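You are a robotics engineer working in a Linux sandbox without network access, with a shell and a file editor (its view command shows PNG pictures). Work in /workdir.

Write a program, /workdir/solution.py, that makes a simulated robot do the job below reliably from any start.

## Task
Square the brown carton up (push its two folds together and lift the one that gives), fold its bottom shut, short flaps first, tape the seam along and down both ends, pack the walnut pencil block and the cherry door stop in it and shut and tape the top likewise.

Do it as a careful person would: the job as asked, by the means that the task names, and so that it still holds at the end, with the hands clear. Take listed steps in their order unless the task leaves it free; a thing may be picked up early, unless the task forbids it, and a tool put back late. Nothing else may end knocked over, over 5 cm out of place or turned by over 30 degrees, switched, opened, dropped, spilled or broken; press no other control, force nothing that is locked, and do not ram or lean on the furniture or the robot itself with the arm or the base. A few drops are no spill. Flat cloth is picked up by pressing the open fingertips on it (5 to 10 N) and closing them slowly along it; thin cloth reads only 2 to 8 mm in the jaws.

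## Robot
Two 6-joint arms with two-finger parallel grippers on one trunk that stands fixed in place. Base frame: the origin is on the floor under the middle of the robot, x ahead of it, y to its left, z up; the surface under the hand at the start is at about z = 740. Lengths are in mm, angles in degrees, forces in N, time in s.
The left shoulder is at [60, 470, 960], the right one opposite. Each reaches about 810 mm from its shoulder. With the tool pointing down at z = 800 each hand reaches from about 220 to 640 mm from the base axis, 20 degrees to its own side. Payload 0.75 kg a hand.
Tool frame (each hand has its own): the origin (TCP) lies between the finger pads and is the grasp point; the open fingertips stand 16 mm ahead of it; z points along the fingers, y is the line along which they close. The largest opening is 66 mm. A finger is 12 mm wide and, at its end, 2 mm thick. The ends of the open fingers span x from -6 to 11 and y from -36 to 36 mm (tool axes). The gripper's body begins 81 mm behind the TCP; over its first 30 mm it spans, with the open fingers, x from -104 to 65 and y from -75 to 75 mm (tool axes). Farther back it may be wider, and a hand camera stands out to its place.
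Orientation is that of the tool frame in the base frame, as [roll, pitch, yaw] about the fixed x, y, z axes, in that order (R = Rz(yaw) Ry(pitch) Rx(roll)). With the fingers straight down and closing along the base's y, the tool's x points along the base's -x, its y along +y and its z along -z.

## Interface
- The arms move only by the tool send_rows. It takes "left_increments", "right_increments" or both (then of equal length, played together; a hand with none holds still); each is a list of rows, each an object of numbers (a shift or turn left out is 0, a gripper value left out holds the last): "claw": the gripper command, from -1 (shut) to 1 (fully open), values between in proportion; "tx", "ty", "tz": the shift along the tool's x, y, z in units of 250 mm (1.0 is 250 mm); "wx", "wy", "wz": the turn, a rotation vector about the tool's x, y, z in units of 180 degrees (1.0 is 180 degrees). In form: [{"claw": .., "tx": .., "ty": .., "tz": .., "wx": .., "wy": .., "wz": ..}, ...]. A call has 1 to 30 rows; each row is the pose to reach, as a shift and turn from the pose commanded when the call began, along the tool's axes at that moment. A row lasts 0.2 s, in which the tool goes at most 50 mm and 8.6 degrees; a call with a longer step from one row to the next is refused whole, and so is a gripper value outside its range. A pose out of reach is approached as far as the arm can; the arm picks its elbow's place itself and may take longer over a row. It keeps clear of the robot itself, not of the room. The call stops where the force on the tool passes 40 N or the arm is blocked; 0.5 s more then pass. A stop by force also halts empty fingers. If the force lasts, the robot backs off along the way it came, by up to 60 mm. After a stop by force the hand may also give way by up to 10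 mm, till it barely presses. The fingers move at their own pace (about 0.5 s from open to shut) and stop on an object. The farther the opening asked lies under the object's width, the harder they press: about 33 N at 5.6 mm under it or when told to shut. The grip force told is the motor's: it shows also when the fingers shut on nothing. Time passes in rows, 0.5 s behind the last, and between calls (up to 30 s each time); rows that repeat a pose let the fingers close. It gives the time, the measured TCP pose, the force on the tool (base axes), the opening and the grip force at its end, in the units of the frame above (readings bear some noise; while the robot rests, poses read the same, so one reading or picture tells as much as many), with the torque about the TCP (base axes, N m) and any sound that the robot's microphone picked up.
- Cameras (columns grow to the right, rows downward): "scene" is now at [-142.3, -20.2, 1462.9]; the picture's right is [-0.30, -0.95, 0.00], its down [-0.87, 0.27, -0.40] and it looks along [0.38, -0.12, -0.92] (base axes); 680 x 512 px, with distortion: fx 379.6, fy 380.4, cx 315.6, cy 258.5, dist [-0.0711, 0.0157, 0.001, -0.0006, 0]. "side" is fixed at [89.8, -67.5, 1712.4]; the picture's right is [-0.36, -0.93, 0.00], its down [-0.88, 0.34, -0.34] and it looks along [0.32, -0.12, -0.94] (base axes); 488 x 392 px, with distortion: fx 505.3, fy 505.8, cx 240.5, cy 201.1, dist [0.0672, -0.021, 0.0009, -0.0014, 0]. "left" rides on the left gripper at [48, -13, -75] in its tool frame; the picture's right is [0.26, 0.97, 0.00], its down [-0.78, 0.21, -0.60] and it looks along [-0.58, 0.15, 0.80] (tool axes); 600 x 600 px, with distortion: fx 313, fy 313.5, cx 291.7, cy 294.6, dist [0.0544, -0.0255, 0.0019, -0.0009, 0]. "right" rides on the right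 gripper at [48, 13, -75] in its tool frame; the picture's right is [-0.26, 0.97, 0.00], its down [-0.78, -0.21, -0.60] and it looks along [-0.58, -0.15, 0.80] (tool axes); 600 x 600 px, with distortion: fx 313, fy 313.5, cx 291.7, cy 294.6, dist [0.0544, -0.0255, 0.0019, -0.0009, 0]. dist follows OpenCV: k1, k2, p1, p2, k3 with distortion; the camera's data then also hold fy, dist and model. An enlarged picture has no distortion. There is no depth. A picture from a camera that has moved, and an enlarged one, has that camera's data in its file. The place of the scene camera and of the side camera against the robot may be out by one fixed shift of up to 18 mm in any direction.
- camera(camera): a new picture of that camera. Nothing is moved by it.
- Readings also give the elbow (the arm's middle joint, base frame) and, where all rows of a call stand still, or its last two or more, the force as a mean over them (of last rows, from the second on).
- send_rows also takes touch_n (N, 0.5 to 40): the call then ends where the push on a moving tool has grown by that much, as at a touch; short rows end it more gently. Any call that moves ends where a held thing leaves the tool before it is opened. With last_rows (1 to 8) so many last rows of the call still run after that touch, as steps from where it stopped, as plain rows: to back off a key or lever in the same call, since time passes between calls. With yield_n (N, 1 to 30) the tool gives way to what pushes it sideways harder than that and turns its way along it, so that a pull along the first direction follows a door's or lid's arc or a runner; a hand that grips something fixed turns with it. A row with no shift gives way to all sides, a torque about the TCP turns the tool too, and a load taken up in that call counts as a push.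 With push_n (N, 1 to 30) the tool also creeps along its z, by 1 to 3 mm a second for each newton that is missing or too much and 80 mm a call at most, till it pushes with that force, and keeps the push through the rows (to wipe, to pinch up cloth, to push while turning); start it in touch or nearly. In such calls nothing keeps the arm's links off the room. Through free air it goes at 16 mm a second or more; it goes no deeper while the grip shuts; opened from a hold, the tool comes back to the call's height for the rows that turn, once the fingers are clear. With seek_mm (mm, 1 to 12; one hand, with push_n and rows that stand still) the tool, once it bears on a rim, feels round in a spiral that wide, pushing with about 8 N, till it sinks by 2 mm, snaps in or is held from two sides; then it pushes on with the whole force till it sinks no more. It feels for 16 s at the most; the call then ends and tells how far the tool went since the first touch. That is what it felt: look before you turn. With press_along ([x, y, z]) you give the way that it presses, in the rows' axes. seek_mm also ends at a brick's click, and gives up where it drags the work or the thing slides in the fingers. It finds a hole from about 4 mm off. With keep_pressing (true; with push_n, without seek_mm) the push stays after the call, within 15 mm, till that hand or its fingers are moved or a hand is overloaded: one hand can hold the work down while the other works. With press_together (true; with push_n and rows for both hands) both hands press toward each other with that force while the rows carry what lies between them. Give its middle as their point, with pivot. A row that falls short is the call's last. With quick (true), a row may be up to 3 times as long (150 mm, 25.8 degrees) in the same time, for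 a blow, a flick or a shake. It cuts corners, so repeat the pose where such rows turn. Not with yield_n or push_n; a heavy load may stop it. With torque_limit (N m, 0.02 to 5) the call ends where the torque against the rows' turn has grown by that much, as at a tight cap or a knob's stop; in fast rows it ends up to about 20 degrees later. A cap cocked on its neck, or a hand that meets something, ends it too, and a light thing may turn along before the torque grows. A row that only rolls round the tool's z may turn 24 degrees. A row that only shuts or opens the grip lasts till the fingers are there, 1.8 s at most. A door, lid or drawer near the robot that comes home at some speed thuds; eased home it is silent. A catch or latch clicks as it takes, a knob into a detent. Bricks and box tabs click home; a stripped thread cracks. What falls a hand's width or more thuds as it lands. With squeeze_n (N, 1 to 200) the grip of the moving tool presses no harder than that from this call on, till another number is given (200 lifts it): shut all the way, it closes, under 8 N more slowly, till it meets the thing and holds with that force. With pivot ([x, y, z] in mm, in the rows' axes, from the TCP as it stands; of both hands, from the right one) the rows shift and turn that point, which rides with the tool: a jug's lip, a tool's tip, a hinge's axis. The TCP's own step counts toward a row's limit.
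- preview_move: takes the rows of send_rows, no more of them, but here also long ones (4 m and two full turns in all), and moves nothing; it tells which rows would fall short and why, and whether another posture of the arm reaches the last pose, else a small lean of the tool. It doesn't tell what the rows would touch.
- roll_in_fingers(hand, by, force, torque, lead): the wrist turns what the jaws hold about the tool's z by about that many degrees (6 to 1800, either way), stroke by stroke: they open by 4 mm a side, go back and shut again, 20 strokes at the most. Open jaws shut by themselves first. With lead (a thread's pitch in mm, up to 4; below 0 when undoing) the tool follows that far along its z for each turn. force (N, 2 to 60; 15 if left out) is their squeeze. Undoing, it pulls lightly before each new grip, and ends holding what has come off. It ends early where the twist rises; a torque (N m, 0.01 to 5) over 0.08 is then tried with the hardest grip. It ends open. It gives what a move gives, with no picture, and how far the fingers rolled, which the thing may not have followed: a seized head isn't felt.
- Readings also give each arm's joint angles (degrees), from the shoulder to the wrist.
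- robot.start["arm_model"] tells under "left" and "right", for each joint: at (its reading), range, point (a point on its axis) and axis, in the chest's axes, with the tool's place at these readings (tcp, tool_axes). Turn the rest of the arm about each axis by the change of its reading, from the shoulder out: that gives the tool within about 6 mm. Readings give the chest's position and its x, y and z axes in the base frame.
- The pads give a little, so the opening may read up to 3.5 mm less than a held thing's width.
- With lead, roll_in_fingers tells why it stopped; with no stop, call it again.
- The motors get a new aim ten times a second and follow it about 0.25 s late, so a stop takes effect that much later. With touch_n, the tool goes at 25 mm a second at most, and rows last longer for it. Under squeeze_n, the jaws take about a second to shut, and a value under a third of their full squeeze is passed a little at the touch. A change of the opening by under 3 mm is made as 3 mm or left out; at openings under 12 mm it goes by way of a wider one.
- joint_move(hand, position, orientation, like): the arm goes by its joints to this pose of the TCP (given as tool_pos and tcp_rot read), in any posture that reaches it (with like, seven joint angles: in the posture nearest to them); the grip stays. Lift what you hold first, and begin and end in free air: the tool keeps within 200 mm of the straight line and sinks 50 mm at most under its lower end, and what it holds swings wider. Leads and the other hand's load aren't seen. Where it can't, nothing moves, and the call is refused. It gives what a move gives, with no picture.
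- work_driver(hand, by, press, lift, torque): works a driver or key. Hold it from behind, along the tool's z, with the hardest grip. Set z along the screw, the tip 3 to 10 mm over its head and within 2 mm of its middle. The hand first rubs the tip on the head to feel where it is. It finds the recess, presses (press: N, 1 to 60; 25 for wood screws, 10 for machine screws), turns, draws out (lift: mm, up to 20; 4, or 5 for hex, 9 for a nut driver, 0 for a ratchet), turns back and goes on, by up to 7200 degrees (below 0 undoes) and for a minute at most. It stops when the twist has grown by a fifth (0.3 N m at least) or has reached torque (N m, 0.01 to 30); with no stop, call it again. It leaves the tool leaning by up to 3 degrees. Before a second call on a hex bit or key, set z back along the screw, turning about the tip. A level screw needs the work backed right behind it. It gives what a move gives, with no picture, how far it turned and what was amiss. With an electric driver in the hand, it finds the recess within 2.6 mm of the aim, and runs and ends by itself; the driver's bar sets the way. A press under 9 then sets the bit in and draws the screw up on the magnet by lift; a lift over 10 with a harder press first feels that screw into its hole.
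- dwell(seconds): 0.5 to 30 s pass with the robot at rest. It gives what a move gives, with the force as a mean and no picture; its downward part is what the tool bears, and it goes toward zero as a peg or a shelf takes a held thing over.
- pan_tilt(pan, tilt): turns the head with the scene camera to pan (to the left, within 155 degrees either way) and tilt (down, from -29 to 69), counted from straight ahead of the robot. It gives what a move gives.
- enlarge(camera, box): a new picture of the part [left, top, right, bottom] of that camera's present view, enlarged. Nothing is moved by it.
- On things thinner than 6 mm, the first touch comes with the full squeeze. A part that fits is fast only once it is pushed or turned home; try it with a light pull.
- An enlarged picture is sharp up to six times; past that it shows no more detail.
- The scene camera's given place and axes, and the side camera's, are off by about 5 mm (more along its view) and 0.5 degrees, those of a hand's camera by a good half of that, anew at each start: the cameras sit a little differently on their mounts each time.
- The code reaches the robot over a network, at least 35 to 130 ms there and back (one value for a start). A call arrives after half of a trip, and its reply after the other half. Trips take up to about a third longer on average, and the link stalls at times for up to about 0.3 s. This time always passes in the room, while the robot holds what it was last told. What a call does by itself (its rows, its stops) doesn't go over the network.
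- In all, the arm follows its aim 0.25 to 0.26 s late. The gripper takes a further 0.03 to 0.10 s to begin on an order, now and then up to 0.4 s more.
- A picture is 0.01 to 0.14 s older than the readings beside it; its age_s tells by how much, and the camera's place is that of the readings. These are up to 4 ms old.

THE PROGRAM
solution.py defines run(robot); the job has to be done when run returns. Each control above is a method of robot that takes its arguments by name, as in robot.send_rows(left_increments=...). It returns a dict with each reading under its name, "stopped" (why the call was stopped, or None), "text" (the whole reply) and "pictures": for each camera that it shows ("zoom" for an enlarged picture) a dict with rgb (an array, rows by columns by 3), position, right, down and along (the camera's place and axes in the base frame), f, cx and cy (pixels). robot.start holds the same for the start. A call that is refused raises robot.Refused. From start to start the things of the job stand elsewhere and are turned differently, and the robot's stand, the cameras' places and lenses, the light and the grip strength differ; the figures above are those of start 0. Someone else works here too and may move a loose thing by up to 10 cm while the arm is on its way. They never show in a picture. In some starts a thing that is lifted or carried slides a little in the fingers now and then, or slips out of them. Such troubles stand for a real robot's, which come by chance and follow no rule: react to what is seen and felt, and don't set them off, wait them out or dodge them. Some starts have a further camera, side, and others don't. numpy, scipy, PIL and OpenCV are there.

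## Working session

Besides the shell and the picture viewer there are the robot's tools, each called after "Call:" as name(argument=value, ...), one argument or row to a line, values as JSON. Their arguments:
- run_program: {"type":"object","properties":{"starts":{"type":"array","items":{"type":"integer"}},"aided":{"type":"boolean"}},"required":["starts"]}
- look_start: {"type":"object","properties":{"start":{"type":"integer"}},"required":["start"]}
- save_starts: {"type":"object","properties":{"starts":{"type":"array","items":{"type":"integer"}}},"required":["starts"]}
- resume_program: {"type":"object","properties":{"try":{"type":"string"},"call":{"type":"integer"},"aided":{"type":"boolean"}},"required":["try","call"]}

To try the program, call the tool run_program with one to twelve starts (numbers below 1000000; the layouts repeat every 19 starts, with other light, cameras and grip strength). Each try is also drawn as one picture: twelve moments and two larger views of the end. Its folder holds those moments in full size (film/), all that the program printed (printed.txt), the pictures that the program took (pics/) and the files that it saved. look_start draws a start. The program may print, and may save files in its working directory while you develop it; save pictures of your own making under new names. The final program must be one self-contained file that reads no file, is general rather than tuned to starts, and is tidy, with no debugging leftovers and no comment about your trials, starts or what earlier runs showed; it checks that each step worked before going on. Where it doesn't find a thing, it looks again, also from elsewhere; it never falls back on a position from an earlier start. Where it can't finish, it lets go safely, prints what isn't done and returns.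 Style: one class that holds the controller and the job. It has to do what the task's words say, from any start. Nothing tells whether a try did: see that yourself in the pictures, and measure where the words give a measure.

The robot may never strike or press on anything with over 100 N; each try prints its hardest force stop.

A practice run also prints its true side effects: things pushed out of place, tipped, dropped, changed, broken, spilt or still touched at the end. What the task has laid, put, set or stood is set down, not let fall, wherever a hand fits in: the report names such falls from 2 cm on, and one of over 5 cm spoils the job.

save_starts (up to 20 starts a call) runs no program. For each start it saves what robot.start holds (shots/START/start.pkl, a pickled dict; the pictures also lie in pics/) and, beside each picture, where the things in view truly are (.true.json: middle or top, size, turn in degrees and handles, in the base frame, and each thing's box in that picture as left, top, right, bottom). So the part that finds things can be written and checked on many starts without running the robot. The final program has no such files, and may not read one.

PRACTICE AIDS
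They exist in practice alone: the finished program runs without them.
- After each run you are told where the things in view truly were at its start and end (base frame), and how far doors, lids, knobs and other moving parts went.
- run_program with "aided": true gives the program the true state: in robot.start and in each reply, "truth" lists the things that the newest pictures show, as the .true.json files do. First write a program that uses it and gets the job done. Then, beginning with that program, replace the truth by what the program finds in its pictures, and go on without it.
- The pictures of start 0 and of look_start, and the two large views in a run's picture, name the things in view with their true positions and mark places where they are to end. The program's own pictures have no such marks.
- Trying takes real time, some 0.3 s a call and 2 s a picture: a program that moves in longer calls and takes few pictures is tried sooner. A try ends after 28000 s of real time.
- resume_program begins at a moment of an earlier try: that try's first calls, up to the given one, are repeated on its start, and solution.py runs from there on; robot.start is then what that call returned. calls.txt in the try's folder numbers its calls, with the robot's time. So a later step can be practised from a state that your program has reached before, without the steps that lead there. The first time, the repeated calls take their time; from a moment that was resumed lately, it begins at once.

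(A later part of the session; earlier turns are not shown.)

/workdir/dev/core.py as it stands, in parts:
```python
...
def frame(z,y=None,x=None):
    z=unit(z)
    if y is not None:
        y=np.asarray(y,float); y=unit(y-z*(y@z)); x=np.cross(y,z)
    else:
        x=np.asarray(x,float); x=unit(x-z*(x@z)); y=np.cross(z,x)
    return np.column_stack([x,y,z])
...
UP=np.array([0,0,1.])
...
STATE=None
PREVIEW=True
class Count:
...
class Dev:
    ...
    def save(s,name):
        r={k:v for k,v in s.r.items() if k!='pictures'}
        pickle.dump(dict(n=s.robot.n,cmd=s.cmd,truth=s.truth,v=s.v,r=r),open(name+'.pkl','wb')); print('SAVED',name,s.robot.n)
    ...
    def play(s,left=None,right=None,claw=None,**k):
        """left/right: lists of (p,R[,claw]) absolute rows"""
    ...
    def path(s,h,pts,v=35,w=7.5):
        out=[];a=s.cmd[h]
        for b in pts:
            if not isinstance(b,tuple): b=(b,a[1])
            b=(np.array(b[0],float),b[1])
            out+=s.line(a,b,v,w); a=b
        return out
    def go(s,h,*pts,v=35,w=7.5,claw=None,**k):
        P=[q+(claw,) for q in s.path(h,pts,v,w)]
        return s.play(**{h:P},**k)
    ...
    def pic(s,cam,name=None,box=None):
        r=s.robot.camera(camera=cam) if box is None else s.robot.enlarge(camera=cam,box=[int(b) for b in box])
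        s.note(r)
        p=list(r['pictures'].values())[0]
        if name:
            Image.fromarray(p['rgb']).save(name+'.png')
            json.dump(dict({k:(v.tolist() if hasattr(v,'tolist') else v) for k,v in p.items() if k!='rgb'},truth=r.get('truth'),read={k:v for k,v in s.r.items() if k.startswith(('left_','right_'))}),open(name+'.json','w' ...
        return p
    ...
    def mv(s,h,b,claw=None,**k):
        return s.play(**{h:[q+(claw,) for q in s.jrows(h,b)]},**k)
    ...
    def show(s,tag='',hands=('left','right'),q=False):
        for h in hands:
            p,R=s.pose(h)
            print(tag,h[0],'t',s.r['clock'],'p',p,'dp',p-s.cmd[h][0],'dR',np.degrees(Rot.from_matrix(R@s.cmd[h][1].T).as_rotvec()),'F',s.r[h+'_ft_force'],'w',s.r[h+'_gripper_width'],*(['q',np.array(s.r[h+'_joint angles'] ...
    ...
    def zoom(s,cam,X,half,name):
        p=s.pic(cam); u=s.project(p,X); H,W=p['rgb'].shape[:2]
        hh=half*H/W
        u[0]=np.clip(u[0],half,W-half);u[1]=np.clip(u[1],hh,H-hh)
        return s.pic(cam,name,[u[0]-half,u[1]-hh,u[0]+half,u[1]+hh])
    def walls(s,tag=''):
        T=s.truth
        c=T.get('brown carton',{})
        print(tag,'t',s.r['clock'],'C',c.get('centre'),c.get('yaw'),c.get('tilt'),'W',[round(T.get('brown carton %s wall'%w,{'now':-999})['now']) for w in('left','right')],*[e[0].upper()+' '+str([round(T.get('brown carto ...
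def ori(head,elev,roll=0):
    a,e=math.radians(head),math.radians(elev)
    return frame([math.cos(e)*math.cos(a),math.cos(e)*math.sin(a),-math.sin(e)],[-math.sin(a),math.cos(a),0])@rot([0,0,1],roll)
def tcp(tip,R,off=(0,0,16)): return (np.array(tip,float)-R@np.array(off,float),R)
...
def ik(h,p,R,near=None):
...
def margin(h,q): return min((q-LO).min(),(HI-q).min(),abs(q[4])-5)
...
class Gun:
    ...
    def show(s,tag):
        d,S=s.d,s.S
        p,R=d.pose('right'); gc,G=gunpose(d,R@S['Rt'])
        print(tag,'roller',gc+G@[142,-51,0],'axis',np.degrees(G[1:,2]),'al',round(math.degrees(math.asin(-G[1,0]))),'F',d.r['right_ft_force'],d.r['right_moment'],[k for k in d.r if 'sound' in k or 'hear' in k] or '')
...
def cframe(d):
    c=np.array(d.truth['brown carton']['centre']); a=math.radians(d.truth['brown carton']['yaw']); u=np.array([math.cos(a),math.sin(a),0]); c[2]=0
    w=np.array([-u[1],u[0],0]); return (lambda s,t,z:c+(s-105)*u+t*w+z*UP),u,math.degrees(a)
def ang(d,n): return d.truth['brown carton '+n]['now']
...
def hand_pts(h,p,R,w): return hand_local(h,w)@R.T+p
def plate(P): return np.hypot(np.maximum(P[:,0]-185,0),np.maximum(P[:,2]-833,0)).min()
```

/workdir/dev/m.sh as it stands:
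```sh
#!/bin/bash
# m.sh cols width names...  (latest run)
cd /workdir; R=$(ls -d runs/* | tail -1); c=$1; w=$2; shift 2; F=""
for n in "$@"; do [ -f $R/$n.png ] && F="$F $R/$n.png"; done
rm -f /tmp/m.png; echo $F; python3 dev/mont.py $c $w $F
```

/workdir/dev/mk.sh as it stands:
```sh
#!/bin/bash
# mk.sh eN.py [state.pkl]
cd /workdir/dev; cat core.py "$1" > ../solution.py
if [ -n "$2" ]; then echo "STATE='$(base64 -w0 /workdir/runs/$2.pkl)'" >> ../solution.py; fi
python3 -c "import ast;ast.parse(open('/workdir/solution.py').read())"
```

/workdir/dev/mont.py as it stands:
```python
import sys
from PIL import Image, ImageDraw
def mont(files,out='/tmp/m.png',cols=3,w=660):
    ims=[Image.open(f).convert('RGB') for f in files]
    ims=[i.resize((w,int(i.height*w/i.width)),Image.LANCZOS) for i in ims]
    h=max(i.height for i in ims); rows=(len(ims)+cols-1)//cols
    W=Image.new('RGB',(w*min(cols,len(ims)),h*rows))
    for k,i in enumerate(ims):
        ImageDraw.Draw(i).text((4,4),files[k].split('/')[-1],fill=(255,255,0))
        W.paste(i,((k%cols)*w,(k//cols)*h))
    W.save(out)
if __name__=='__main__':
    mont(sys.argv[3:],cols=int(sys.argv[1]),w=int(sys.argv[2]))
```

View /workdir/start0/pics/000_scene.png

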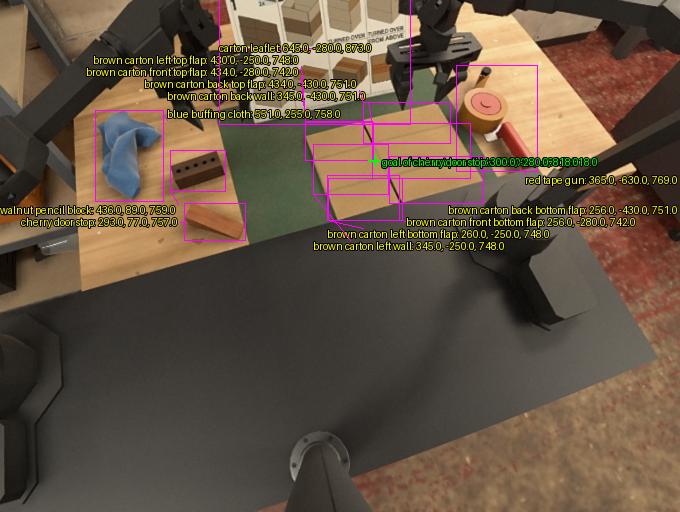

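```bash
cd /workdir; python3 -c "
import json
t=json.load(open('shots/15/pics/000_scene.true.json'))
for k,v in t.items():
    if k!='things': print(k,v)
for o in t['things']: print(o)
"; ls runs/025_start15 runs/025_start15/film runs/007_start15 runs/006_start15; ls pics | head
```

```text
time_s 0.0
{'name': 'brown carton', 'centre': [445.0, -130.0, 742.0], 'size': [210.0, 101.0, 4.0], 'yaw': -90.0, 'tilt': 0, 'foot_top_z': [740.0, 743.0]}
{'name': 'walnut pencil block', 'centre': [553.0, 168.0, 759.0], 'size': [110.0, 44.0, 38.0], 'yaw': -99.0, 'tilt': 0, 'foot_top_z': [740.0, 778.0], 'box': [273, 253, 317, 279]}
{'name': 'brown carton inside', 'top': [400.0, -130.0, 818.0], 'size': [198.0, 138.0], 'yaw': -90.0}
{'name': 'cherry door stop', 'centre': [381.0, 168.0, 757.0], 'size': [120.0, 38.0, 34.0], 'yaw': 78.0, 'tilt': 0, 'foot_top_z': [740.0, 774.0], 'box': [257, 307, 307, 334]}
{'name': 'brown carton left bottom flap', 'centre': [360.0, -100.0, 748.0], 'handles': [[330.0, -124.0, 749.0]], 'moves': 'turns', 'axis': [0.0, -1.0, 0.03], 'pivot': [398.0, -100.0, 748.0], 'now': 0.0, 'shut_open': [90.0, 0.0], 'box': [360, 323, 423, 359]}
{'name': 'brown carton front bottom flap', 'centre': [356.0, -130.0, 742.0], 'handles': [[326.0, -96.0, 742.0]], 'moves': 'turns', 'axis': [0.0, 1.0, 0.0], 'pivot': [394.0, -130.0, 742.0], 'now': 0.0, 'shut_open': [90.0, 0.0], 'box': [360, 330, 449, 366]}
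{'name': 'brown carton left wall', 'centre': [445.0, -100.0, 748.0], 'moves': 'turns', 'axis': [-1.0, 0.0, 0.0], 'pivot': [445.0, -175.0, 749.0], 'now': 2.0, 'shut_open': [90.0, 0.0], 'box': [360, 293, 423, 331]}
{'name': 'brown carton back bottom flap', 'centre': [356.0, -280.0, 751.0], 'handles': [[326.0, -314.0, 751.0]], 'moves': 'turns', 'axis': [0.0, -1.0, 0.0], 'pivot': [394.0, -280.0, 751.0], 'now': 0.0, 'shut_open': [90.0, 0.0], 'box': [423, 330, 518, 373]}
{'name': 'brown carton back wall', 'centre': [445.0, -280.0, 751.0], 'moves': 'turns', 'axis': [-1.0, 0.0, 0.0], 'pivot': [445.0, -385.0, 749.0], 'now': 178.0, 'shut_open': [90.0, 0.0], 'box': [420, 297, 512, 345]}
{'name': 'brown carton right bottom flap', 'centre': [360.0, -310.0, 744.0], 'handles': [[330.0, -286.0, 744.0]], 'moves': 'turns', 'axis': [0.0, 1.0, -0.03], 'pivot': [398.0, -310.0, 744.0], 'now': -0.0, 'shut_open': [90.0, 0.0]}
{'name': 'brown carton left top flap', 'centre': [530.0, -100.0, 748.0], 'handles': [[560.0, -100.0, 748.0]], 'moves': 'turns', 'axis': [0.0, 1.0, -0.03], 'pivot': [492.0, -100.0, 748.0], 'now': 0.0, 'shut_open': [90.0, 0.0], 'box': [364, 272, 420, 299]}
{'name': 'brown carton front top flap', 'centre': [534.0, -130.0, 742.0], 'handles': [[564.0, -130.0, 742.0]], 'moves': 'turns', 'axis': [0.0, -1.0, 0.0], 'pivot': [496.0, -130.0, 742.0], 'now': 0.0, 'shut_open': [90.0, 0.0], 'box': [364, 274, 422, 298]}
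{'name': 'brown carton right wall', 'centre': [445.0, -310.0, 744.0], 'moves': 'turns', 'axis': [-1.0, 0.0, 0.0], 'pivot': [445.0, -235.0, 743.0], 'now': 2.0, 'shut_open': [90.0, 0.0]}
{'name': 'brown carton back top flap', 'centre': [534.0, -280.0, 751.0], 'handles': [[564.0, -280.0, 751.0]], 'moves': 'turns', 'axis': [0.0, 1.0, 0.0], 'pivot': [496.0, -280.0, 751.0], 'now': 0.0, 'shut_open': [90.0, 0.0], 'box': [421, 276, 502, 308]}
{'name': 'red tape gun', 'centre': [465.0, -480.0, 769.0], 'size': [307.0, 125.0, 58.0], 'yaw': 0.0, 'tilt': 0, 'foot_top_z': [740.0, 798.0], 'handles': [[371.0, -497.0, 769.0]], 'box': [512, 268, 582, 382]}
{'name': 'carton leaflet', 'centre': [745.0, -130.0, 873.0], 'size': [420.0, 193.0, 265.0], 'yaw': -90.0, 'tilt': 0, 'foot_top_z': [740.0, 1005.0], 'box': [331, 142, 499, 260]}
runs/006_start15:
A1.json
A1.png
A2.json
A2.png
A3.json
A3.png
C1.json
C1.png
C2.json
C2.png
M.json
M.png
calls.txt
film
film.png
pics
printed.txt
solution.py

runs/007_start15:
calls.txt
film
film.png
mxview.json
mxview.png
mxview_c.json
mxview_c.png
mxview_h.json
mxview_h.png
pics
printed.txt
solution.py
xview.json
xview.png
xview_c.json
xview_c.png
xview_h.json
xview_h.png
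yview.json
yview.png
yview_c.json
yview_c.png
yview_h.json
yview_h.png

runs/025_start15:
calls.txt
e.json
e.pkl
e.png
film
film.png
log.jsonl
over.json
over.pkl
over.png
pics
printed.txt
s66.pkl
solution.py

runs/025_start15/film:
00_0s.png
01_6s.png
02_13s.png
03_24s.png
04_30s.png
05_37s.png
06_43s.png
07_49s.png
08_54s.png
09_62s.png
10_64s.png
11_64s.png
```

```bash
cd /workdir; ls runs/*/*.png | grep -v film | tr '\n' ' '; cat runs/025_start15/printed.txt | cut -c1-220
```

```text
runs/002_start4/a_scene.png runs/002_start4/carton_zoom.png runs/002_start4/gun_zoom.png runs/002_start4/leaf_zoom.png runs/003_start14/g_all.png runs/003_start14/g_front.png runs/003_start14/g_left.png runs/003_start14/g_right.png runs/003_start14/g_right2.png runs/003_start14/g_top.png runs/004_start14/a.png runs/004_start14/b.png runs/004_start14/b_l.png runs/004_start14/b_r.png runs/004_start14/c_r.png runs/004_start14/d20.png runs/004_start14/d60.png runs/005_start14/d25.png runs/005_start14/d55.png runs/005_start14/d85.png runs/005_start14/e.png runs/006_start15/A1.png runs/006_start15/A2.png runs/006_start15/A3.png runs/006_start15/C1.png runs/006_start15/C2.png runs/006_start15/M.png runs/007_start15/mxview.png runs/007_start15/mxview_c.png runs/007_start15/mxview_h.png runs/007_start15/xview.png runs/007_start15/xview_c.png runs/007_start15/xview_h.png runs/007_start15/yview.png runs/007_start15/yview_c.png runs/007_start15/yview_h.png runs/008_start15/d20.png runs/008_start15/d40.png runs/008_start15/e.png runs/008_start15/l20.png runs/008_start15/l40.png runs/008_start15/r20.png runs/008_start15/r40.png runs/009_start14/e.png runs/009_start14/l.png runs/009_start14/r.png runs/010_start14/e.png runs/010_start14/l.png runs/010_start14/r.png runs/011_start14/d12.png runs/011_start14/d24.png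 runs/011_start14/e.png runs/011_start14/l12.png runs/011_start14/l24.png runs/011_start14/r12.png runs/011_start14/r24.png runs/012_start15/e.png runs/012_start15/in.png runs/012_start15/u14.png runs/012_start15/u28.png runs/015_start15/e.png runs/015_start15/u100.png runs/015_start15/u60.png runs/015_start15/u80.png runs/016_start15/e.png runs/016_start15/l0_6.png runs/016_start15/r0_6.png runs/017_start15/e.png runs/017_start15/e90.png runs/018_start15/e.png runs/019_start15/e.png runs/020_start15/laid.png runs/020_start15/lift.png runs/020_start15/touch.png runs/020_start15/up.png runs/021_start15/laid.png runs/021_start15/laidl.png runs/021_start15/raise.png runs/021_start15/raisel.png runs/021_start15/raises.png runs/021_start15/touch.png runs/021_start15/up.png runs/022_start15/a.png runs/024_start15/a.png runs/024_start15/b.png runs/024_start15/c.png runs/024_start15/d.png runs/024_start15/e.png runs/024_start15/f.png runs/025_start15/e.png runs/025_start15/over.png runs/026_start15/a.png runs/026_start15/e.png press l t 7.1 p [444.7 -69.3 770.6] dp [-1.1 -2.2  5.3] dR [ 0.1  0.1 -0.1] F [-2.3, 3.0, 1.2] w 0.0
press r t 7.1 p [ 447.2 -279.6  773.5] dp [1.4 3.3 4.2] dR [ 0.7 -0.4  0.1] F [-0.5, -0.6, 1.7] w 0.0
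drag l t 9.3 p [412.5 -27.  768.8] dp [ 1.7 -4.9  3.5] dR [-0.5 -0.3 -0.2] F [4.4, -4.7, 3.9] w 0.0
drag r t 9.3 p [ 421.9 -242.4  773.2] dp [11.1 -4.5  3.9] dR [ 0.6 -0.9 -1.1] F [4.2, -2.2, 5.6] w 0.0
 t 10.3 C [416.0, -92.0, 742.0] -88.0 0 W [2, 2] B [0, 0, 0, 0] T [0, -999, 0, 0]
 l t 13.4 p [409.9  36.2 824.3] dp [-2.6 -1.5 -9.3] dR [ 0.7  0.7 -0.3] F [2.2, -2.8, -2.0] w 0.0 q [45. 36. 90. 33. 32. 32.]
 r t 13.4 p [ 423.9 -366.4  831. ] dp [ 0.5  5.  -3.7] dR [0.6 0.7 0.1] F [2.9, 0.6, -1.4] w 0.0 q [  -1.   17.  124.   54.   42. -115.]
floor 740.4251454988491 745.9351489078815
heights 0.7193608695622515 1.900180096300005
12 0 z 1.6 1.6 gap 383 [-1.9, 11.8, 1.1] [0.2, -11.6, 1.8] 2.0
18 15 z 2.6 10.4 gap 382 [-1.3, 16.9, 0.3] [2.6, -14.9, -2.2] 5.2
24 22 z 4.7 18.2 gap 381 [-2.8, 24.0, 0.9] [1.8, -21.3, -1.1] 8.7
26 35 z 5.9 29.9 gap 380 [-1.2, 22.5, -0.6] [0.0, -20.2, 0.3] 13.4
25 t 41.1 C [419.0, -90.0, 743.0] -89.0 1 W [26, 26] B [0, 0, 0, 0] T [0, -999, 0, 0]
38 t 42.5 C [417.0, -90.0, 742.0] -89.0 0 W [38, 38] B [0, 0, 0, 0] T [0, -999, 0, 0]
52 t 43.9 C [416.0, -90.0, 742.0] -89.0 0 W [50, 50] B [0, 0, 0, 0] T [0, -999, 0, 0]
66 t 45.3 C [416.0, -90.0, 742.0] -88.0 0 W [63, 63] B [0, 0, 0, 0] T [0, -999, 0, 0]
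SAVED s66 35
80 t 46.9 C [424.0, -92.0, 749.0] -92.0 4 W [82, 82] B [0, 0, 0, 0] T [0, -999, 0, 0]
free t 48.9 C [410.0, -30.0, 742.0] -87.0 0 W [25, 25] B [0, 0, 0, 0] T [0, -999, 0, 0]
90 t 50.3 C [410.0, -30.0, 742.0] -87.0 0 W [25, 25] B [0, 0, 0, 0] T [0, -999, 0, 0]
100 t 51.7 C [410.0, -30.0, 742.0] -87.0 0 W [25, 25] B [0, 0, 0, 0] T [0, -999, 0, 0]
110 t 53.1 C [410.0, -30.0, 742.0] -87.0 0 W [25, 25] B [0, 0, 0, 0] T [0, -999, 0, 0]
120 t 54.5 C [410.0, -30.0, 742.0] -87.0 0 W [25, 25] B [0, 0, 0, 0] T [0, -999, 0, 0]
135 t 56.1 C [410.0, -30.0, 742.0] -87.0 0 W [25, 25] B [0, 0, 0, 0] T [0, -999, 0, 0]
SAVED over 43
rel t 62.3 C [410.0, -30.0, 742.0] -87.0 0 W [25, 25] B [0, 0, 0, 0] T [0, -999, 0, 0]
rel t 63.5 C [410.0, -30.0, 742.0] -87.0 0 W [25, 25] B [0, 0, 0, 0] T [0, -999, 0, 0]
SAVED e 46
```

View /workdir/runs/025_start15/film.png

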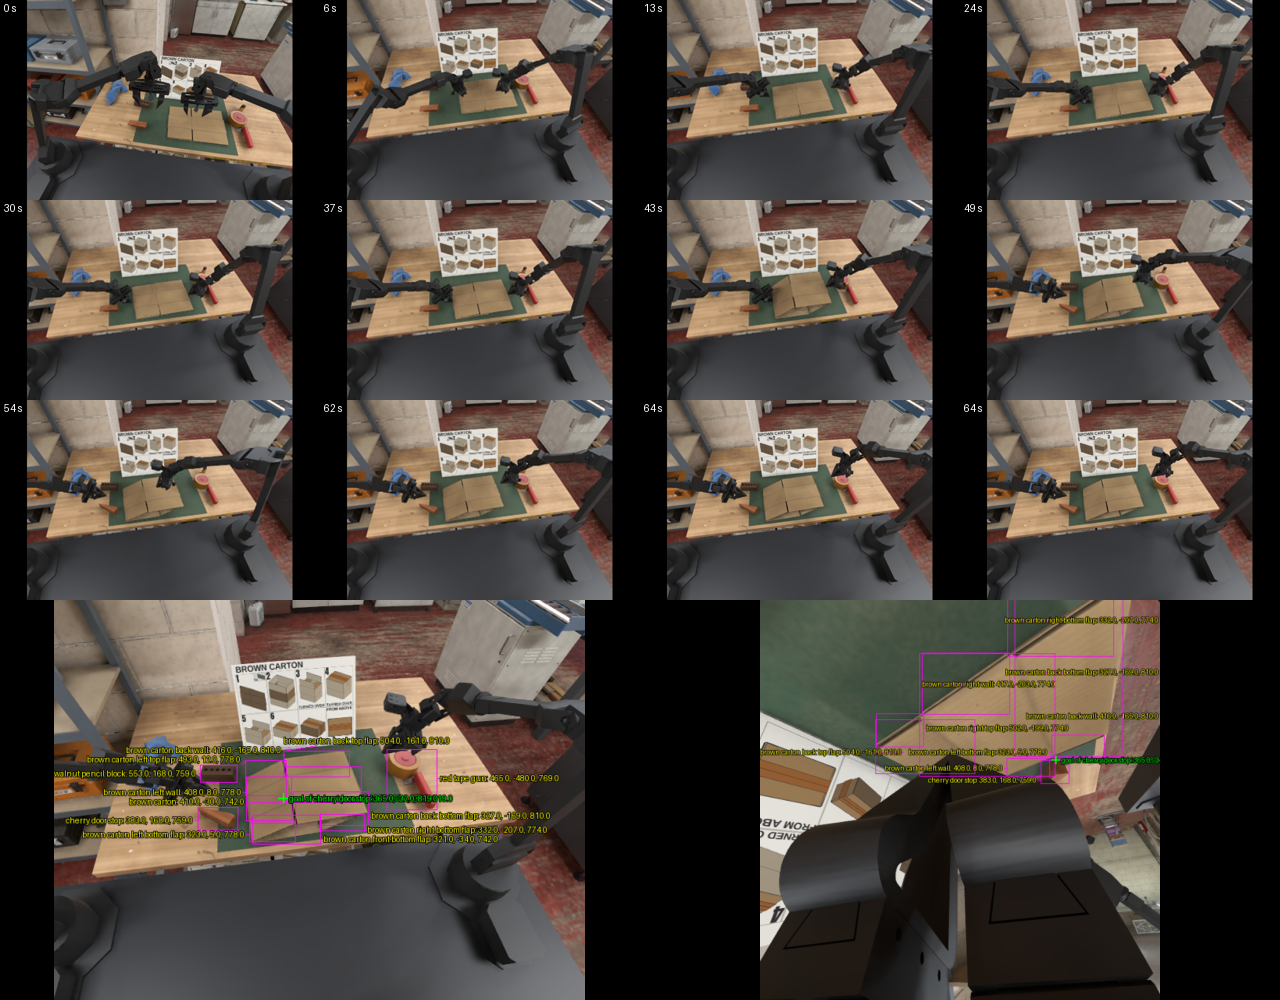

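View /workdir/runs/002_start4/leaf_zoom.png

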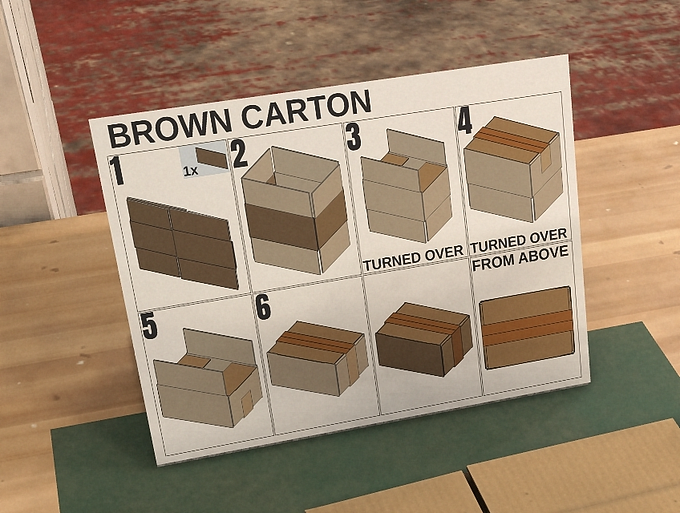

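View /workdir/runs/003_start14/g_all.png

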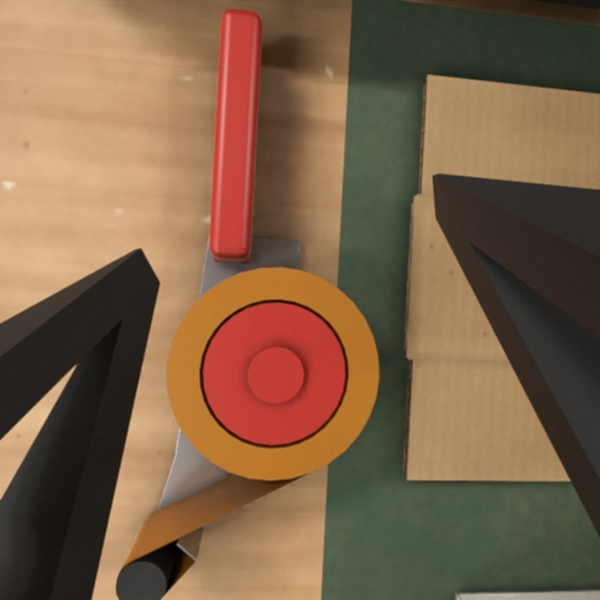

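```bash
cd /workdir; python3 dev/mont.py 3 500 runs/003_start14/g_top.png runs/003_start14/g_front.png runs/003_start14/g_left.png runs/003_start14/g_right.png runs/003_start14/g_right2.png runs/002_start4/gun_zoom.png; cat dev/e10.py; cat dev/e9.py
```

```text
def run(robot):
    d=Dev(robot); d.pic('scene'); c=d.v['c']; g=Gun(d); x=c[0]; d.v['yaw']=-25; u=rot(UP,-25)@[0,1,0]
    def at(s,z,al): return g.at(np.array([x-15,-200,z])+s*u,al)
    d.go('right',at(0,790,0),at(0,790,-25),at(0,790,-45)); g.show('a')
    for z in (775,768,762,757):
        d.go('right',at(0,z,-45),v=5); g.show(z)
    d.zoom('left',[x,-200,760],90,'a'); d.zoom('scene',[x,-200,760],50,'b')
    for y in (15,30):
        d.go('right',at(y,757,-45),v=5); g.show(y)
    d.zoom('left',[x,-180,760],90,'c')
    d.go('right',at(30,759,-20),at(30,760,0),v=10); g.show(10)
    d.go('right',at(60,760,0),v=5); g.show(-140)
    d.zoom('side',[x,-170,760],70,'d'); d.save('laid')
    d.go('right',at(-40,760,0),v=5); g.show(-240)
    d.zoom('side',[x,-200,760],70,'e')
    d.go('right',at(-40,800,0),v=5); g.show('raise'); d.zoom('scene',[x,-200,760],70,'f')
    print([k for k in d.truth if 'carton' not in k])
def run(robot):
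    d=Dev(robot)
    d.note(d.robot.pan_tilt(pan=-20,tilt=55)); d.pic('scene')
    g=d.truth['red tape gun']; G=rot(UP,g['yaw']); gc=np.array(g['centre'])
    def gun(tag):
        g=d.truth['red tape gun']; p,R=d.pose('right')
        print(tag,'t',d.r['clock'],'gun in tool',R.T@(np.array(g['centre'])-p),'handle',R.T@(np.array(g['handles'][0])-p),g['yaw'],g['tilt'],'dp',p-d.cmd['right'][0],'dR',np.degrees(Rot.from_matrix(R@d.cmd['right'][1].T).as_rotvec()),'F',d.r['right_ft_force'],d.r['right_moment'],d.r['right_gripper_width'])
    c=np.array(d.truth['brown carton']['centre'])
    d.mv('left',tcp([c[0],-45,830],ori(-90,50)))
    Rg=G@DOWN; P=gc+G@[-68,-17,0]; P[2]=740+16+6
    d.mv('right',(P+[0,0,110],Rg)); d.go('right',P+[0,0,40],v=20); e=d.pose('right')[0]-d.cmd['right'][0]
    d.go('right',P-e,v=10); gun('open'); d.grip('right',-1,n=5); gun('shut')
    d.go('right',P+[0,0,60],v=8); gun('lift'); d.zoom('scene',P,110,'lift')
    d.go('right',P+[0,0,260],v=20); gun('high')
    Rt=Rg.T@G; nose=Rg.T@(gc+G@[142,-51,0]-P); print('nose',nose)
    def at(X,al):
        Gw=rot([1,0,0],-al)@np.column_stack([[0,0,-1],[0,-1,0],[-1,0,0]]); R=Gw@Rt.T
        return (np.array(X,float)-R@nose,R)
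    print(ik('right',*at([c[0],-300,830],20)))
    d.mv('right',at([c[0],-300,830],20)); gun('upright'); d.pic('scene','up')
    d.go('left',tcp([c[0],-45,738],ori(-90,50)),v=10); d.show('',['left'])
    d.v.update(Rt=Rt,nose=nose,c=c); d.save('up')
    for z in (790,775,770,765,760,755):
        d.go('right',at([c[0],-300,z],20),v=5); gun(z)
    d.zoom('left',[c[0],-300,760],120,'touch')
    for y in (-280,-250,-220,-190):
        d.go('right',at([c[0],y,755],20),v=5); gun(y)
    print(d.r['text'][:1500])
    d.zoom('scene',[c[0],-250,760],90,'laid'); d.save('laid')
    print([k for k in d.truth])
```

View /tmp/m.png

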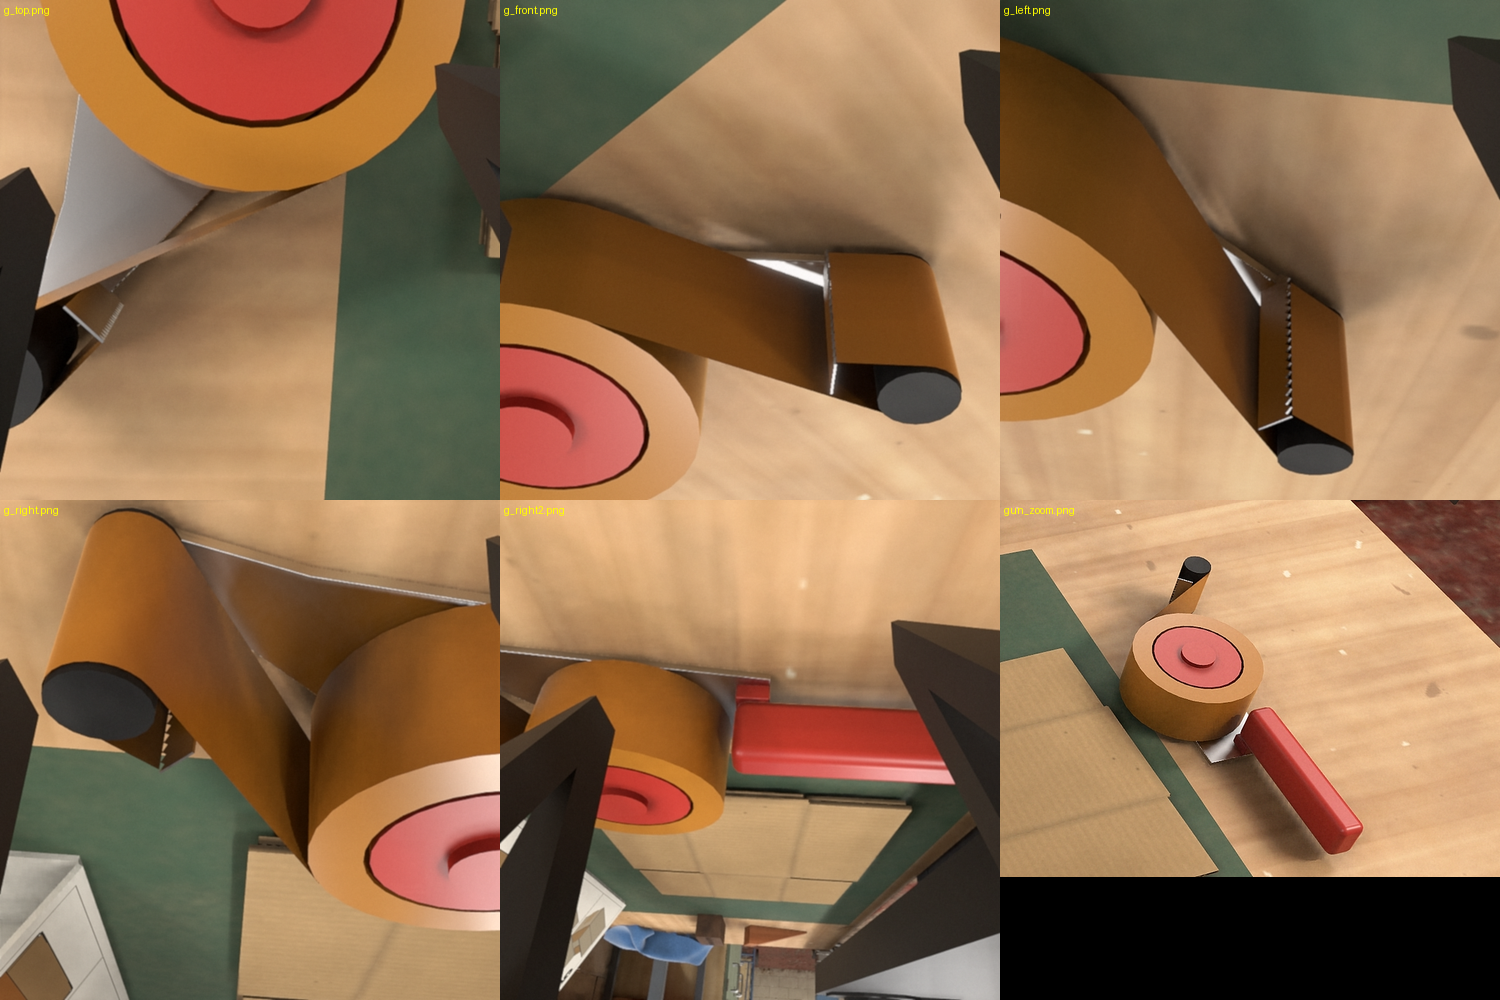

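```bash
cd /workdir/dev; sed -i 's/^PREVIEW=True/PREVIEW=False/' core.py
cat > e13.py <<'E'
def run(robot):
    d=Dev(robot); d.pic('scene'); P,u,hd=cframe(d); th=math.radians(ang(d,'left wall')); d.walls()
    w=np.array([-u[1],u[0],0]); zb=d.truth['brown carton back wall']['centre'][2]; S=(210+150*math.cos(th))/2+10
    d.mv('left',tcp([330,250,950],ori(-60,60)))
    R=ori(hd+90,52,90); lo=(2.5,-33*np.sign(R[2,1]),16)
    print(ik('right',*tcp(P(S,-140,zb-18),R,lo)))
    d.mv('right',tcp(P(S,-140,zb+60),R,lo),claw=1)
    d.go('right',tcp(P(S,-140,zb-14),R,lo),v=15); d.show('out',['right'])
    d.go('right',tcp(P(S,-116,zb-14),R,lo),v=8); d.show('in',['right']); d.walls(); d.zoom('scene',P(S,-100,zb),90,'a')
    p0=d.cmd['right'][0]
    d.play(right=[(p0+(UP*36+w*4)*f,R,1-2*f) for f in np.linspace(0.1,1,10)]+[(p0+UP*36+w*4,R,-1)]*2); d.show('shut',['right']); d.walls(); d.zoom('scene',P(S,-100,zb),90,'b')
    R2=ori(hd+90,90,90)
    a=P(S,-40,930); b=P(S,30,1005)
    d.go('right',(a,ori(hd+90,62,90)),v=15); d.walls(); d.zoom('scene',P(S,0,860),130,'c')
    d.go('right',(b,R2),v=15,w=4); d.walls(); d.zoom('scene',P(S,0,860),130,'d'); d.show('hang',['right'])
    for n in('front wall','back wall','back top flap','back bottom flap'): print(d.truth.get('brown carton '+n))
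    d.save('hang')
E
./mk.sh e13.py 025_start15/e; python3 dry.py
```

```text
5.4  828.9] dp [0. 0. 0.] dR [ 0. -0. -0.] F [0, 0, 0.0] w 0.0
 t 63.5 C [410.0, -30.0, 742.0] -87.0 0 W [25, 25] B [0, 0, 0, 0] T [0, -999, 0, 0]
shut r t 63.5 p [ 318.5 -115.2  864.9] dp [0. 0. 0.] dR [ 0. -0. -0.] F [0, 0, 0.0] w 0.0
 t 63.5 C [410.0, -30.0, 742.0] -87.0 0 W [25, 25] B [0, 0, 0, 0] T [0, -999, 0, 0]
LIMIT right [ 337.  -113.3  886.6] [  65.    17.1  109.3  -44.9   45.3 -177.8]

    d.go('right',(a,ori(hd+90,62,90)),v=15); d.walls(); d.zoom('scene',P(S,0,860),130,'c')
    ~~~~^^^^^^^^^^^^^^^^^^^^^^^^^^^^^^^^^^^
  File "/workdir/solution.py", line 103, in go
    return s.play(**{h:P},**k)
           ~~~~~~^^^^^^^^^^^^^
  File "/workdir/solution.py", line 63, in play
    if not s.check(h,paths[h]): raise RuntimeError('limit')
                                ^^^^^^^^^^^^^^^^^^^^^^^^^^^
RuntimeError: limit
```

```bash
cd /workdir/dev; sed -i 's/ori(hd+90,52,90)/ori(hd+90,52,-90)/; s/ori(hd+90,90,90)/ori(hd+90,90,-90)/; s/ori(hd+90,62,90)/ori(hd+90,62,-90)/' e13.py; ./mk.sh e13.py 025_start15/e; python3 dry.py
```

```text
dry ok
```

Call:
resume_program(
  try="025_start15",
  call=46,
  aided=true,
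)

```text
start 15: the program ran to its end; ended at 81 s after 16 calls; force stops 0; side effects: none; picture: runs/027_start15/film.png
truly, at the start (base frame, mm): brown carton middle [445.0, -130.0, 742.0], turned -90.0 degrees; walnut pencil block middle [553.0, 168.0, 759.0], turned -99.0 degrees; brown carton inside top [400.0, -130.0, 818.0], turned -90.0 degrees; cherry door stop middle [381.0, 168.0, 757.0], turned 78.0 degrees; brown carton left bottom flap middle [360.0, -100.0, 748.0], turned to 0.0 degrees (shut 90.0, open 0.0); brown carton front bottom flap middle [356.0, -130.0, 742.0], turned to 0.0 degrees (shut 90.0, open 0.0); brown carton left wall middle [445.0, -100.0, 748.0], turned to 2.0 degrees (shut 90.0, open 0.0); brown carton back bottom flap middle [356.0, -280.0, 751.0], turned to 0.0 degrees (shut 90.0, open 0.0); brown carton back wall middle [445.0, -280.0, 751.0], turned to 178.0 degrees (shut 90.0, open 0.0); brown carton right bottom flap middle [360.0, -310.0, 744.0], turned to -0.0 degrees (shut 90.0, open 0.0); brown carton left top flap middle [530.0, -100.0, 748.0], turned to 0.0 degrees (shut 90.0, open 0.0); brown carton front top flap middle [534.0, -130.0, 742.0], turned to 0.0 degrees (shut 90.0, open 0.0); brown carton right wall middle [445.0, -310.0, 744.0], turned to 2.0 degrees (shut 90.0, open 0.0); brown carton back top flap middle [534.0, -280.0, 751.0], turned to 0.0 degrees (shut 90.0, open 0.0); red tape gun middle [465.0, -480.0, 769.0], turned 0.0 degrees; carton leaflet middle [745.0, -130.0, 873.0], turned -90.0 degrees
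truly, at the end (base frame, mm): brown carton middle [435.0, -29.0, 742.0], turned -85.0 degrees; walnut pencil block middle [553.0, 168.0, 759.0], turned -99.0 degrees; brown carton inside top [391.0, -33.0, 819.0], turned -85.0 degrees; cherry door stop middle [383.0, 168.0, 759.0], turned 53.0 degrees; brown carton back wall middle [446.0, -161.0, 815.0], turned to 152.5 degrees (shut 90.0, open 0.0); brown carton back top flap middle [535.0, -154.0, 815.0], turned to 0.0 degrees (shut 90.0, open 0.0); brown carton back bottom flap middle [358.0, -169.0, 815.0], turned to -0.1 degrees (shut 90.0, open 0.0); brown carton right wall middle [450.0, -201.0, 777.0], turned to 27.5 degrees (shut 90.0, open 0.0); brown carton left wall middle [432.0, 10.0, 780.0], turned to 27.5 degrees (shut 90.0, open 0.0); brown carton right top flap middle [534.0, -194.0, 777.0], turned to -0.0 degrees (shut 90.0, open 0.0); brown carton right bottom flap middle [365.0, -208.0, 777.0], turned to -0.0 degrees (shut 90.0, open 0.0); brown carton left top flap middle [517.0, 17.0, 780.0], turned to 0.1 degrees (shut 90.0, open 0.0); brown carton left bottom flap middle [347.0, 3.0, 780.0], turned to 0.1 degrees (shut 90.0, open 0.0); brown carton front top flap middle [524.0, -21.0, 742.0], turned to 0.6 degrees (shut 90.0, open 0.0); brown carton front bottom flap middle [347.0, -36.0, 742.0], turned to -0.0 degrees (shut 90.0, open 0.0); carton leaflet middle [745.0, -130.0, 873.0], turned -90.0 degrees
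truly, parts that move: brown carton left bottom flap turns from 90 (shut) to 0 (open) degrees: 0 at the start, 0 to 0.1 on the way, 0.1 at the end; brown carton front bottom flap turns from 90 (shut) to 0 (open) degrees: 0 at the start, 0 to 0 on the way, -0 at the end; brown carton left wall turns from 90 (shut) to 0 (open) degrees: 2 at the start, 2 to 27.5 on the way, 27.5 at the end; brown carton back bottom flap turns from 90 (shut) to 0 (open) degrees: 0 at the start, -0.1 to 0 on the way, -0.1 at the end; brown carton back wall turns from 90 (shut) to 0 (open) degrees: 178 at the start, 152.5 to 178 on the way, 152.5 at the end; brown carton right bottom flap turns from 90 (shut) to 0 (open) degrees: -0 at the start, -0 to -0 on the way, -0 at the end; brown carton left top flap turns from 90 (shut) to 0 (open) degrees: 0 at the start, 0 to 0.1 on the way, 0.1 at the end; brown carton front top flap turns from 90 (shut) to 0 (open) degrees: 0 at the start, 0 to 0.6 on the way, 0.6 at the end
 t 63.6 C [410.0, -30.0, 742.0] -87.0 0 W [25, 25] B [0, 0, 0, 0] T [0, 0, 0, 0]
[ 73.   23.4 116.4 -58.9  42.5  26. ]
out r t 71.0 p [ 292.7 -108.7  835. ] dp [2.4 2.9 6.1] dR [ 0.5 -0.6 -0.3] F [0.3, 0.5, 1.4] w 65.9
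in r t 72.4 p [ 312.8 -110.8  831.7] dp [-1.4 -0.4  2.8] dR [-0.1 -0.3 -0.1] F [-1.7, -3.2, 0.4] w 65.9
 t 72.4 C [416.0, -29.0, 742.0] -87.0 0 W [26, 26] B [0, 0, 0, 0] T [0, 0, 0, 0]
shut r t 75.9 p [ 317.5 -111.9  857.9] dp [-0.7 -1.7 -7. ] dR [-0.7 -0.   0.4] F [1.1, 0.7, -3.2] w 0.0
 t 75.9 C [435.0, -29.0, 742.0] -85.0 0 W [28, 28] B [0, 0, 0, 0] T [0, 0, 1, 0]
 t 78.2 C [435.0, -29.0, 742.0] -85.0 0 W [28, 28] B [0, 0, 0, 0] T [0, 0, 1, 0]
 t 80.8 C [435.0, -29.0, 742.0] -85.0 0 W [28, 28] B [0, 0, 0, 0] T [0, 0, 1, 0]
hang r t 80.8 p [ 443.9 -107.1 1006. ] dp [-0.1 -1.   1. ] dR [ 0.  -0.2  0. ] F [-4.3, -4.5, -1.4] w 0.0
None
{'name': 'brown carton back wall', 'centre': [446.0, -161.0, 815.0], 'moves': 'turns', 'axis': [-1.0, -0.08, 0.0], 'pivot': [455.0, -266.0, 813.0], 'now': 152.5, 'shut_open': [90.0, 0.0]}
{'name': 'brown carton back top flap', 'centre': [535.0, -154.0, 815.0], 'handles': [[565.0, -151.0, 815.0]], 'moves': 'turns', 'axis': [-0.08, 1.0, 0.0], 'pivot': [497.0, -157.0, 815.0], 'now': 0.0, 'shut_open': [90.0, 0.0]}
{'name': 'brown carton back bottom flap', 'centre': [358.0, -169.0, 815.0], 'handles': [[331.0, -205.0, 815.0]], 'moves': 'turns', 'axis': [0.08, -1.0, 0.0], 'pivot': [396.0, -166.0, 815.0], 'now': -0.1, 'shut_open': [90.0, 0.0]}
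SAVED hang 62
```

```bash
cd /workdir; dev/m.sh 2 600 a b
```

```text
runs/027_start15/a.png runs/027_start15/b.png
```

View /tmp/m.png

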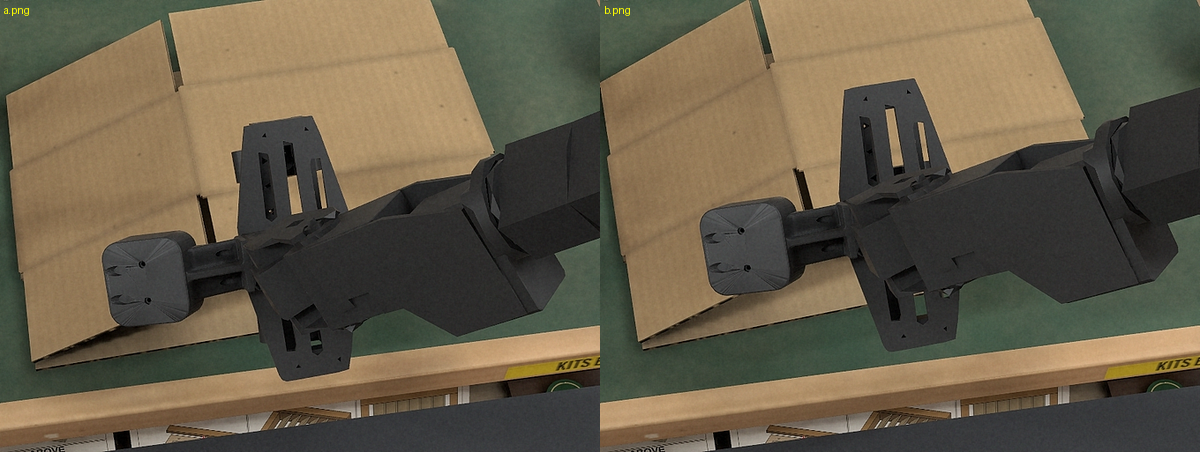

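```bash
cd /workdir; cat > dev/lay.py <<'E'
import json,numpy as np,glob
L=[]
for n in range(19):
    T={}
    for f in glob.glob(f'/workdir/shots/{n}/pics/*.true.json'):
        for o in json.load(open(f))['things']: T[o['name']]=o
    L.append(T)
if __name__=='__main__':
  for n,T in enumerate(L):
    s='%2d '%n
    for k in('brown carton','walnut pencil block','cherry door stop','red tape gun','carton leaflet'):
        o=T.get(k); s+=' | %4d %4d %4d'%(o['centre'][0],o['centre'][1],o['yaw']) if o else ' |      -       '
    s+=' '+str([(k[:9],o['centre'][:2]) for k,o in T.items() if not k.startswith(('brown','walnut','cherry','red tape','carton'))])
    print(s, 'side' if glob.glob(f'/workdir/shots/{n}/pics/*side*') else '')
E
python3 dev/lay.py
```

```text
 0  |  345 -280  -90 |  436   89   95 |  293   77 -125 |  365 -630    0 |  645 -280  -90 [('blue buff', [551.0, 255.0])] side
 1  |  377 -370  -54 |  551   74  132 |  350   52  126 |  491 -648  -12 |  760 -299  -89 [('blue buff', [651.0, 255.0])] side
 2  |  369 -103  -67 |  475  256  136 |  298  239  174 |  395 -408  -20 |      -        [('blue buff', [601.0, 455.0])] side
 3  |  434 -149 -112 |  444  143 -122 |  318  141  -94 |  437 -577   21 |  702 -127 -106 [] side
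 4  |  391 -243  -88 |  467   45  -92 |  304  158 -165 |  415 -580    0 |  695 -230  -90 [('blue buff', [601.0, 305.0]), ('touch-up ', [663.0, 708.0])] side
 5  |      -        |  469  221  -94 |  339  231   16 |      -        |  702  -95  -93 [('blue buff', [601.0, 405.0])] side
 6  |  383 -276  -82 |  554  -10 -149 |  387  123   87 |  436 -621    5 |      -        [] side
 7  |  461 -126 -114 |  488  200   41 |  315  141 -133 |      -        |  704 -151 -101 [] side
 8  |  433 -178  -96 |  540  187  -60 |  377  154  -57 |      -        |      -        [] side
 9  |  478   -9 -113 |  533  277   61 |  430  298  -73 |      -        |      -        [('blue buff', [701.0, 455.0])] side
10  |  396 -148  -96 |  483  112   60 |  347  109   14 |  428 -499   -1 |  714 -190  -99 [('blue buff', [601.0, 355.0])] side
11  |  343 -165  -82 |  503  279  158 |  378  283  -92 |      -        |      -        [] side
12  |  418 -196  -77 |  548   84  -54 |  403   97  -24 |  493 -542   20 |      -        [] side
13  |  426  -46  -87 |  554  272    1 |  388  235  -28 |  457 -419   -5 |  750  -56  -98 [] side
14  |  345 -130  -90 |  415  200  -90 |  293  263  162 |  365 -480    0 |  645 -130  -90 [('blue buff', [551.0, 405.0])] side
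15  |  445 -130  -90 |  553  168  -99 |  381  168   78 |  465 -480    0 |  745 -130  -90 [] side
16  |      -        |  579   45   11 |  408   71  -91 |      -        |      -        [] side
17  |  473 -161  -96 |  560  239   33 |  387  183 -175 |  446 -501  -15 |  760 -169  -87 [] side
18  |  405 -165  -94 |  480  151  -35 |  310   54  175 |  415 -580    0 |  695 -230  -90 [('blue buff', [601.0, 305.0])] side
```

```bash
cd /workdir/dev; cat > /tmp/s1.py <<'E'
import sys; sys.path.insert(0,'/workdir/dev')
from core import *
def RR(b,g,sg):
    b,g=np.radians([b,g]); e=np.array([np.cos(b),0,-np.sin(b)]); n=np.array([np.sin(b),0,np.cos(b)])
    return frame(e*np.cos(g)+np.array([0,1,0])*np.sin(g),n*sg)
for h in('right','left'):
  for b in(25,32,40):
    for g in (20,35,50):
        g=g if h=='right' else -g
        for sg in(1,-1):
            m=99;pl=99;lo=999
            for y in(-240,-120):
                for bb,x,z in((b,284+5,808),(b,284+35,808),(b,330,900),(60,380,950),(90,440,985)):
                    R=RR(bb,g,sg); p,_=tcp([x,y,z],R); q=ik(h,p,R)
                    m=min(m,-99 if q is None else margin(h,q)); H=hand_pts(h,p,R,66); pl=min(pl,plate(H)); lo=min(lo,H[:,2].min())
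            print(h,b,g,sg,round(m),round(pl),round(lo),'D405 dir',-RR(b,g,sg)[:,0])
E
python3 /tmp/s1.py
```

```text
right 25 20 1 -206 0 772 D405 dir [ 0.3 -0.9 -0.1]
right 25 20 -1 -206 0 772 D405 dir [-0.3  0.9  0.1]
right 25 35 1 -202 0 765 D405 dir [ 0.5 -0.8 -0.2]
right 25 35 -1 -202 0 765 D405 dir [-0.5  0.8  0.2]
right 25 50 1 -216 0 757 D405 dir [ 0.7 -0.6 -0.3]
right 25 50 -1 -216 0 757 D405 dir [-0.7  0.6  0.3]
right 32 20 1 -204 0 777 D405 dir [ 0.3 -0.9 -0.2]
right 32 20 -1 -204 0 776 D405 dir [-0.3  0.9  0.2]
right 32 35 1 -202 0 776 D405 dir [ 0.5 -0.8 -0.3]
right 32 35 -1 -202 0 775 D405 dir [-0.5  0.8  0.3]
right 32 50 1 -204 0 766 D405 dir [ 0.6 -0.6 -0.4]
right 32 50 -1 -204 0 766 D405 dir [-0.6  0.6  0.4]
right 40 20 1 20 0 780 D405 dir [ 0.3 -0.9 -0.2]
right 40 20 -1 20 0 779 D405 dir [-0.3  0.9  0.2]
right 40 35 1 -199 0 779 D405 dir [ 0.4 -0.8 -0.4]
right 40 35 -1 -199 0 777 D405 dir [-0.4  0.8  0.4]
right 40 50 1 -205 0 774 D405 dir [ 0.6 -0.6 -0.5]
right 40 50 -1 -205 0 774 D405 dir [-0.6  0.6  0.5]
left 25 -20 1 -99 0 772 D405 dir [-0.3 -0.9  0.1]
left 25 -20 -1 -99 0 772 D405 dir [ 0.3  0.9 -0.1]
left 25 -35 1 -99 0 765 D405 dir [-0.5 -0.8  0.2]
left 25 -35 -1 -99 0 765 D405 dir [ 0.5  0.8 -0.2]
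left 25 -50 1 -99 0 757 D405 dir [-0.7 -0.6  0.3]
left 25 -50 -1 -99 0 757 D405 dir [ 0.7  0.6 -0.3]
left 32 -20 1 -99 0 776 D405 dir [-0.3 -0.9  0.2]
left 32 -20 -1 -99 0 777 D405 dir [ 0.3  0.9 -0.2]
left 32 -35 1 -99 0 775 D405 dir [-0.5 -0.8  0.3]
left 32 -35 -1 -99 0 776 D405 dir [ 0.5  0.8 -0.3]
left 32 -50 1 -99 0 766 D405 dir [-0.6 -0.6  0.4]
left 32 -50 -1 -99 0 766 D405 dir [ 0.6  0.6 -0.4]
left 40 -20 1 -99 0 779 D405 dir [-0.3 -0.9  0.2]
left 40 -20 -1 -99 0 780 D405 dir [ 0.3  0.9 -0.2]
left 40 -35 1 -99 0 777 D405 dir [-0.4 -0.8  0.4]
left 40 -35 -1 -99 0 779 D405 dir [ 0.4  0.8 -0.4]
left 40 -50 1 -99 0 774 D405 dir [-0.6 -0.6  0.5]
left 40 -50 -1 -99 0 774 D405 dir [ 0.6  0.6 -0.5]
```

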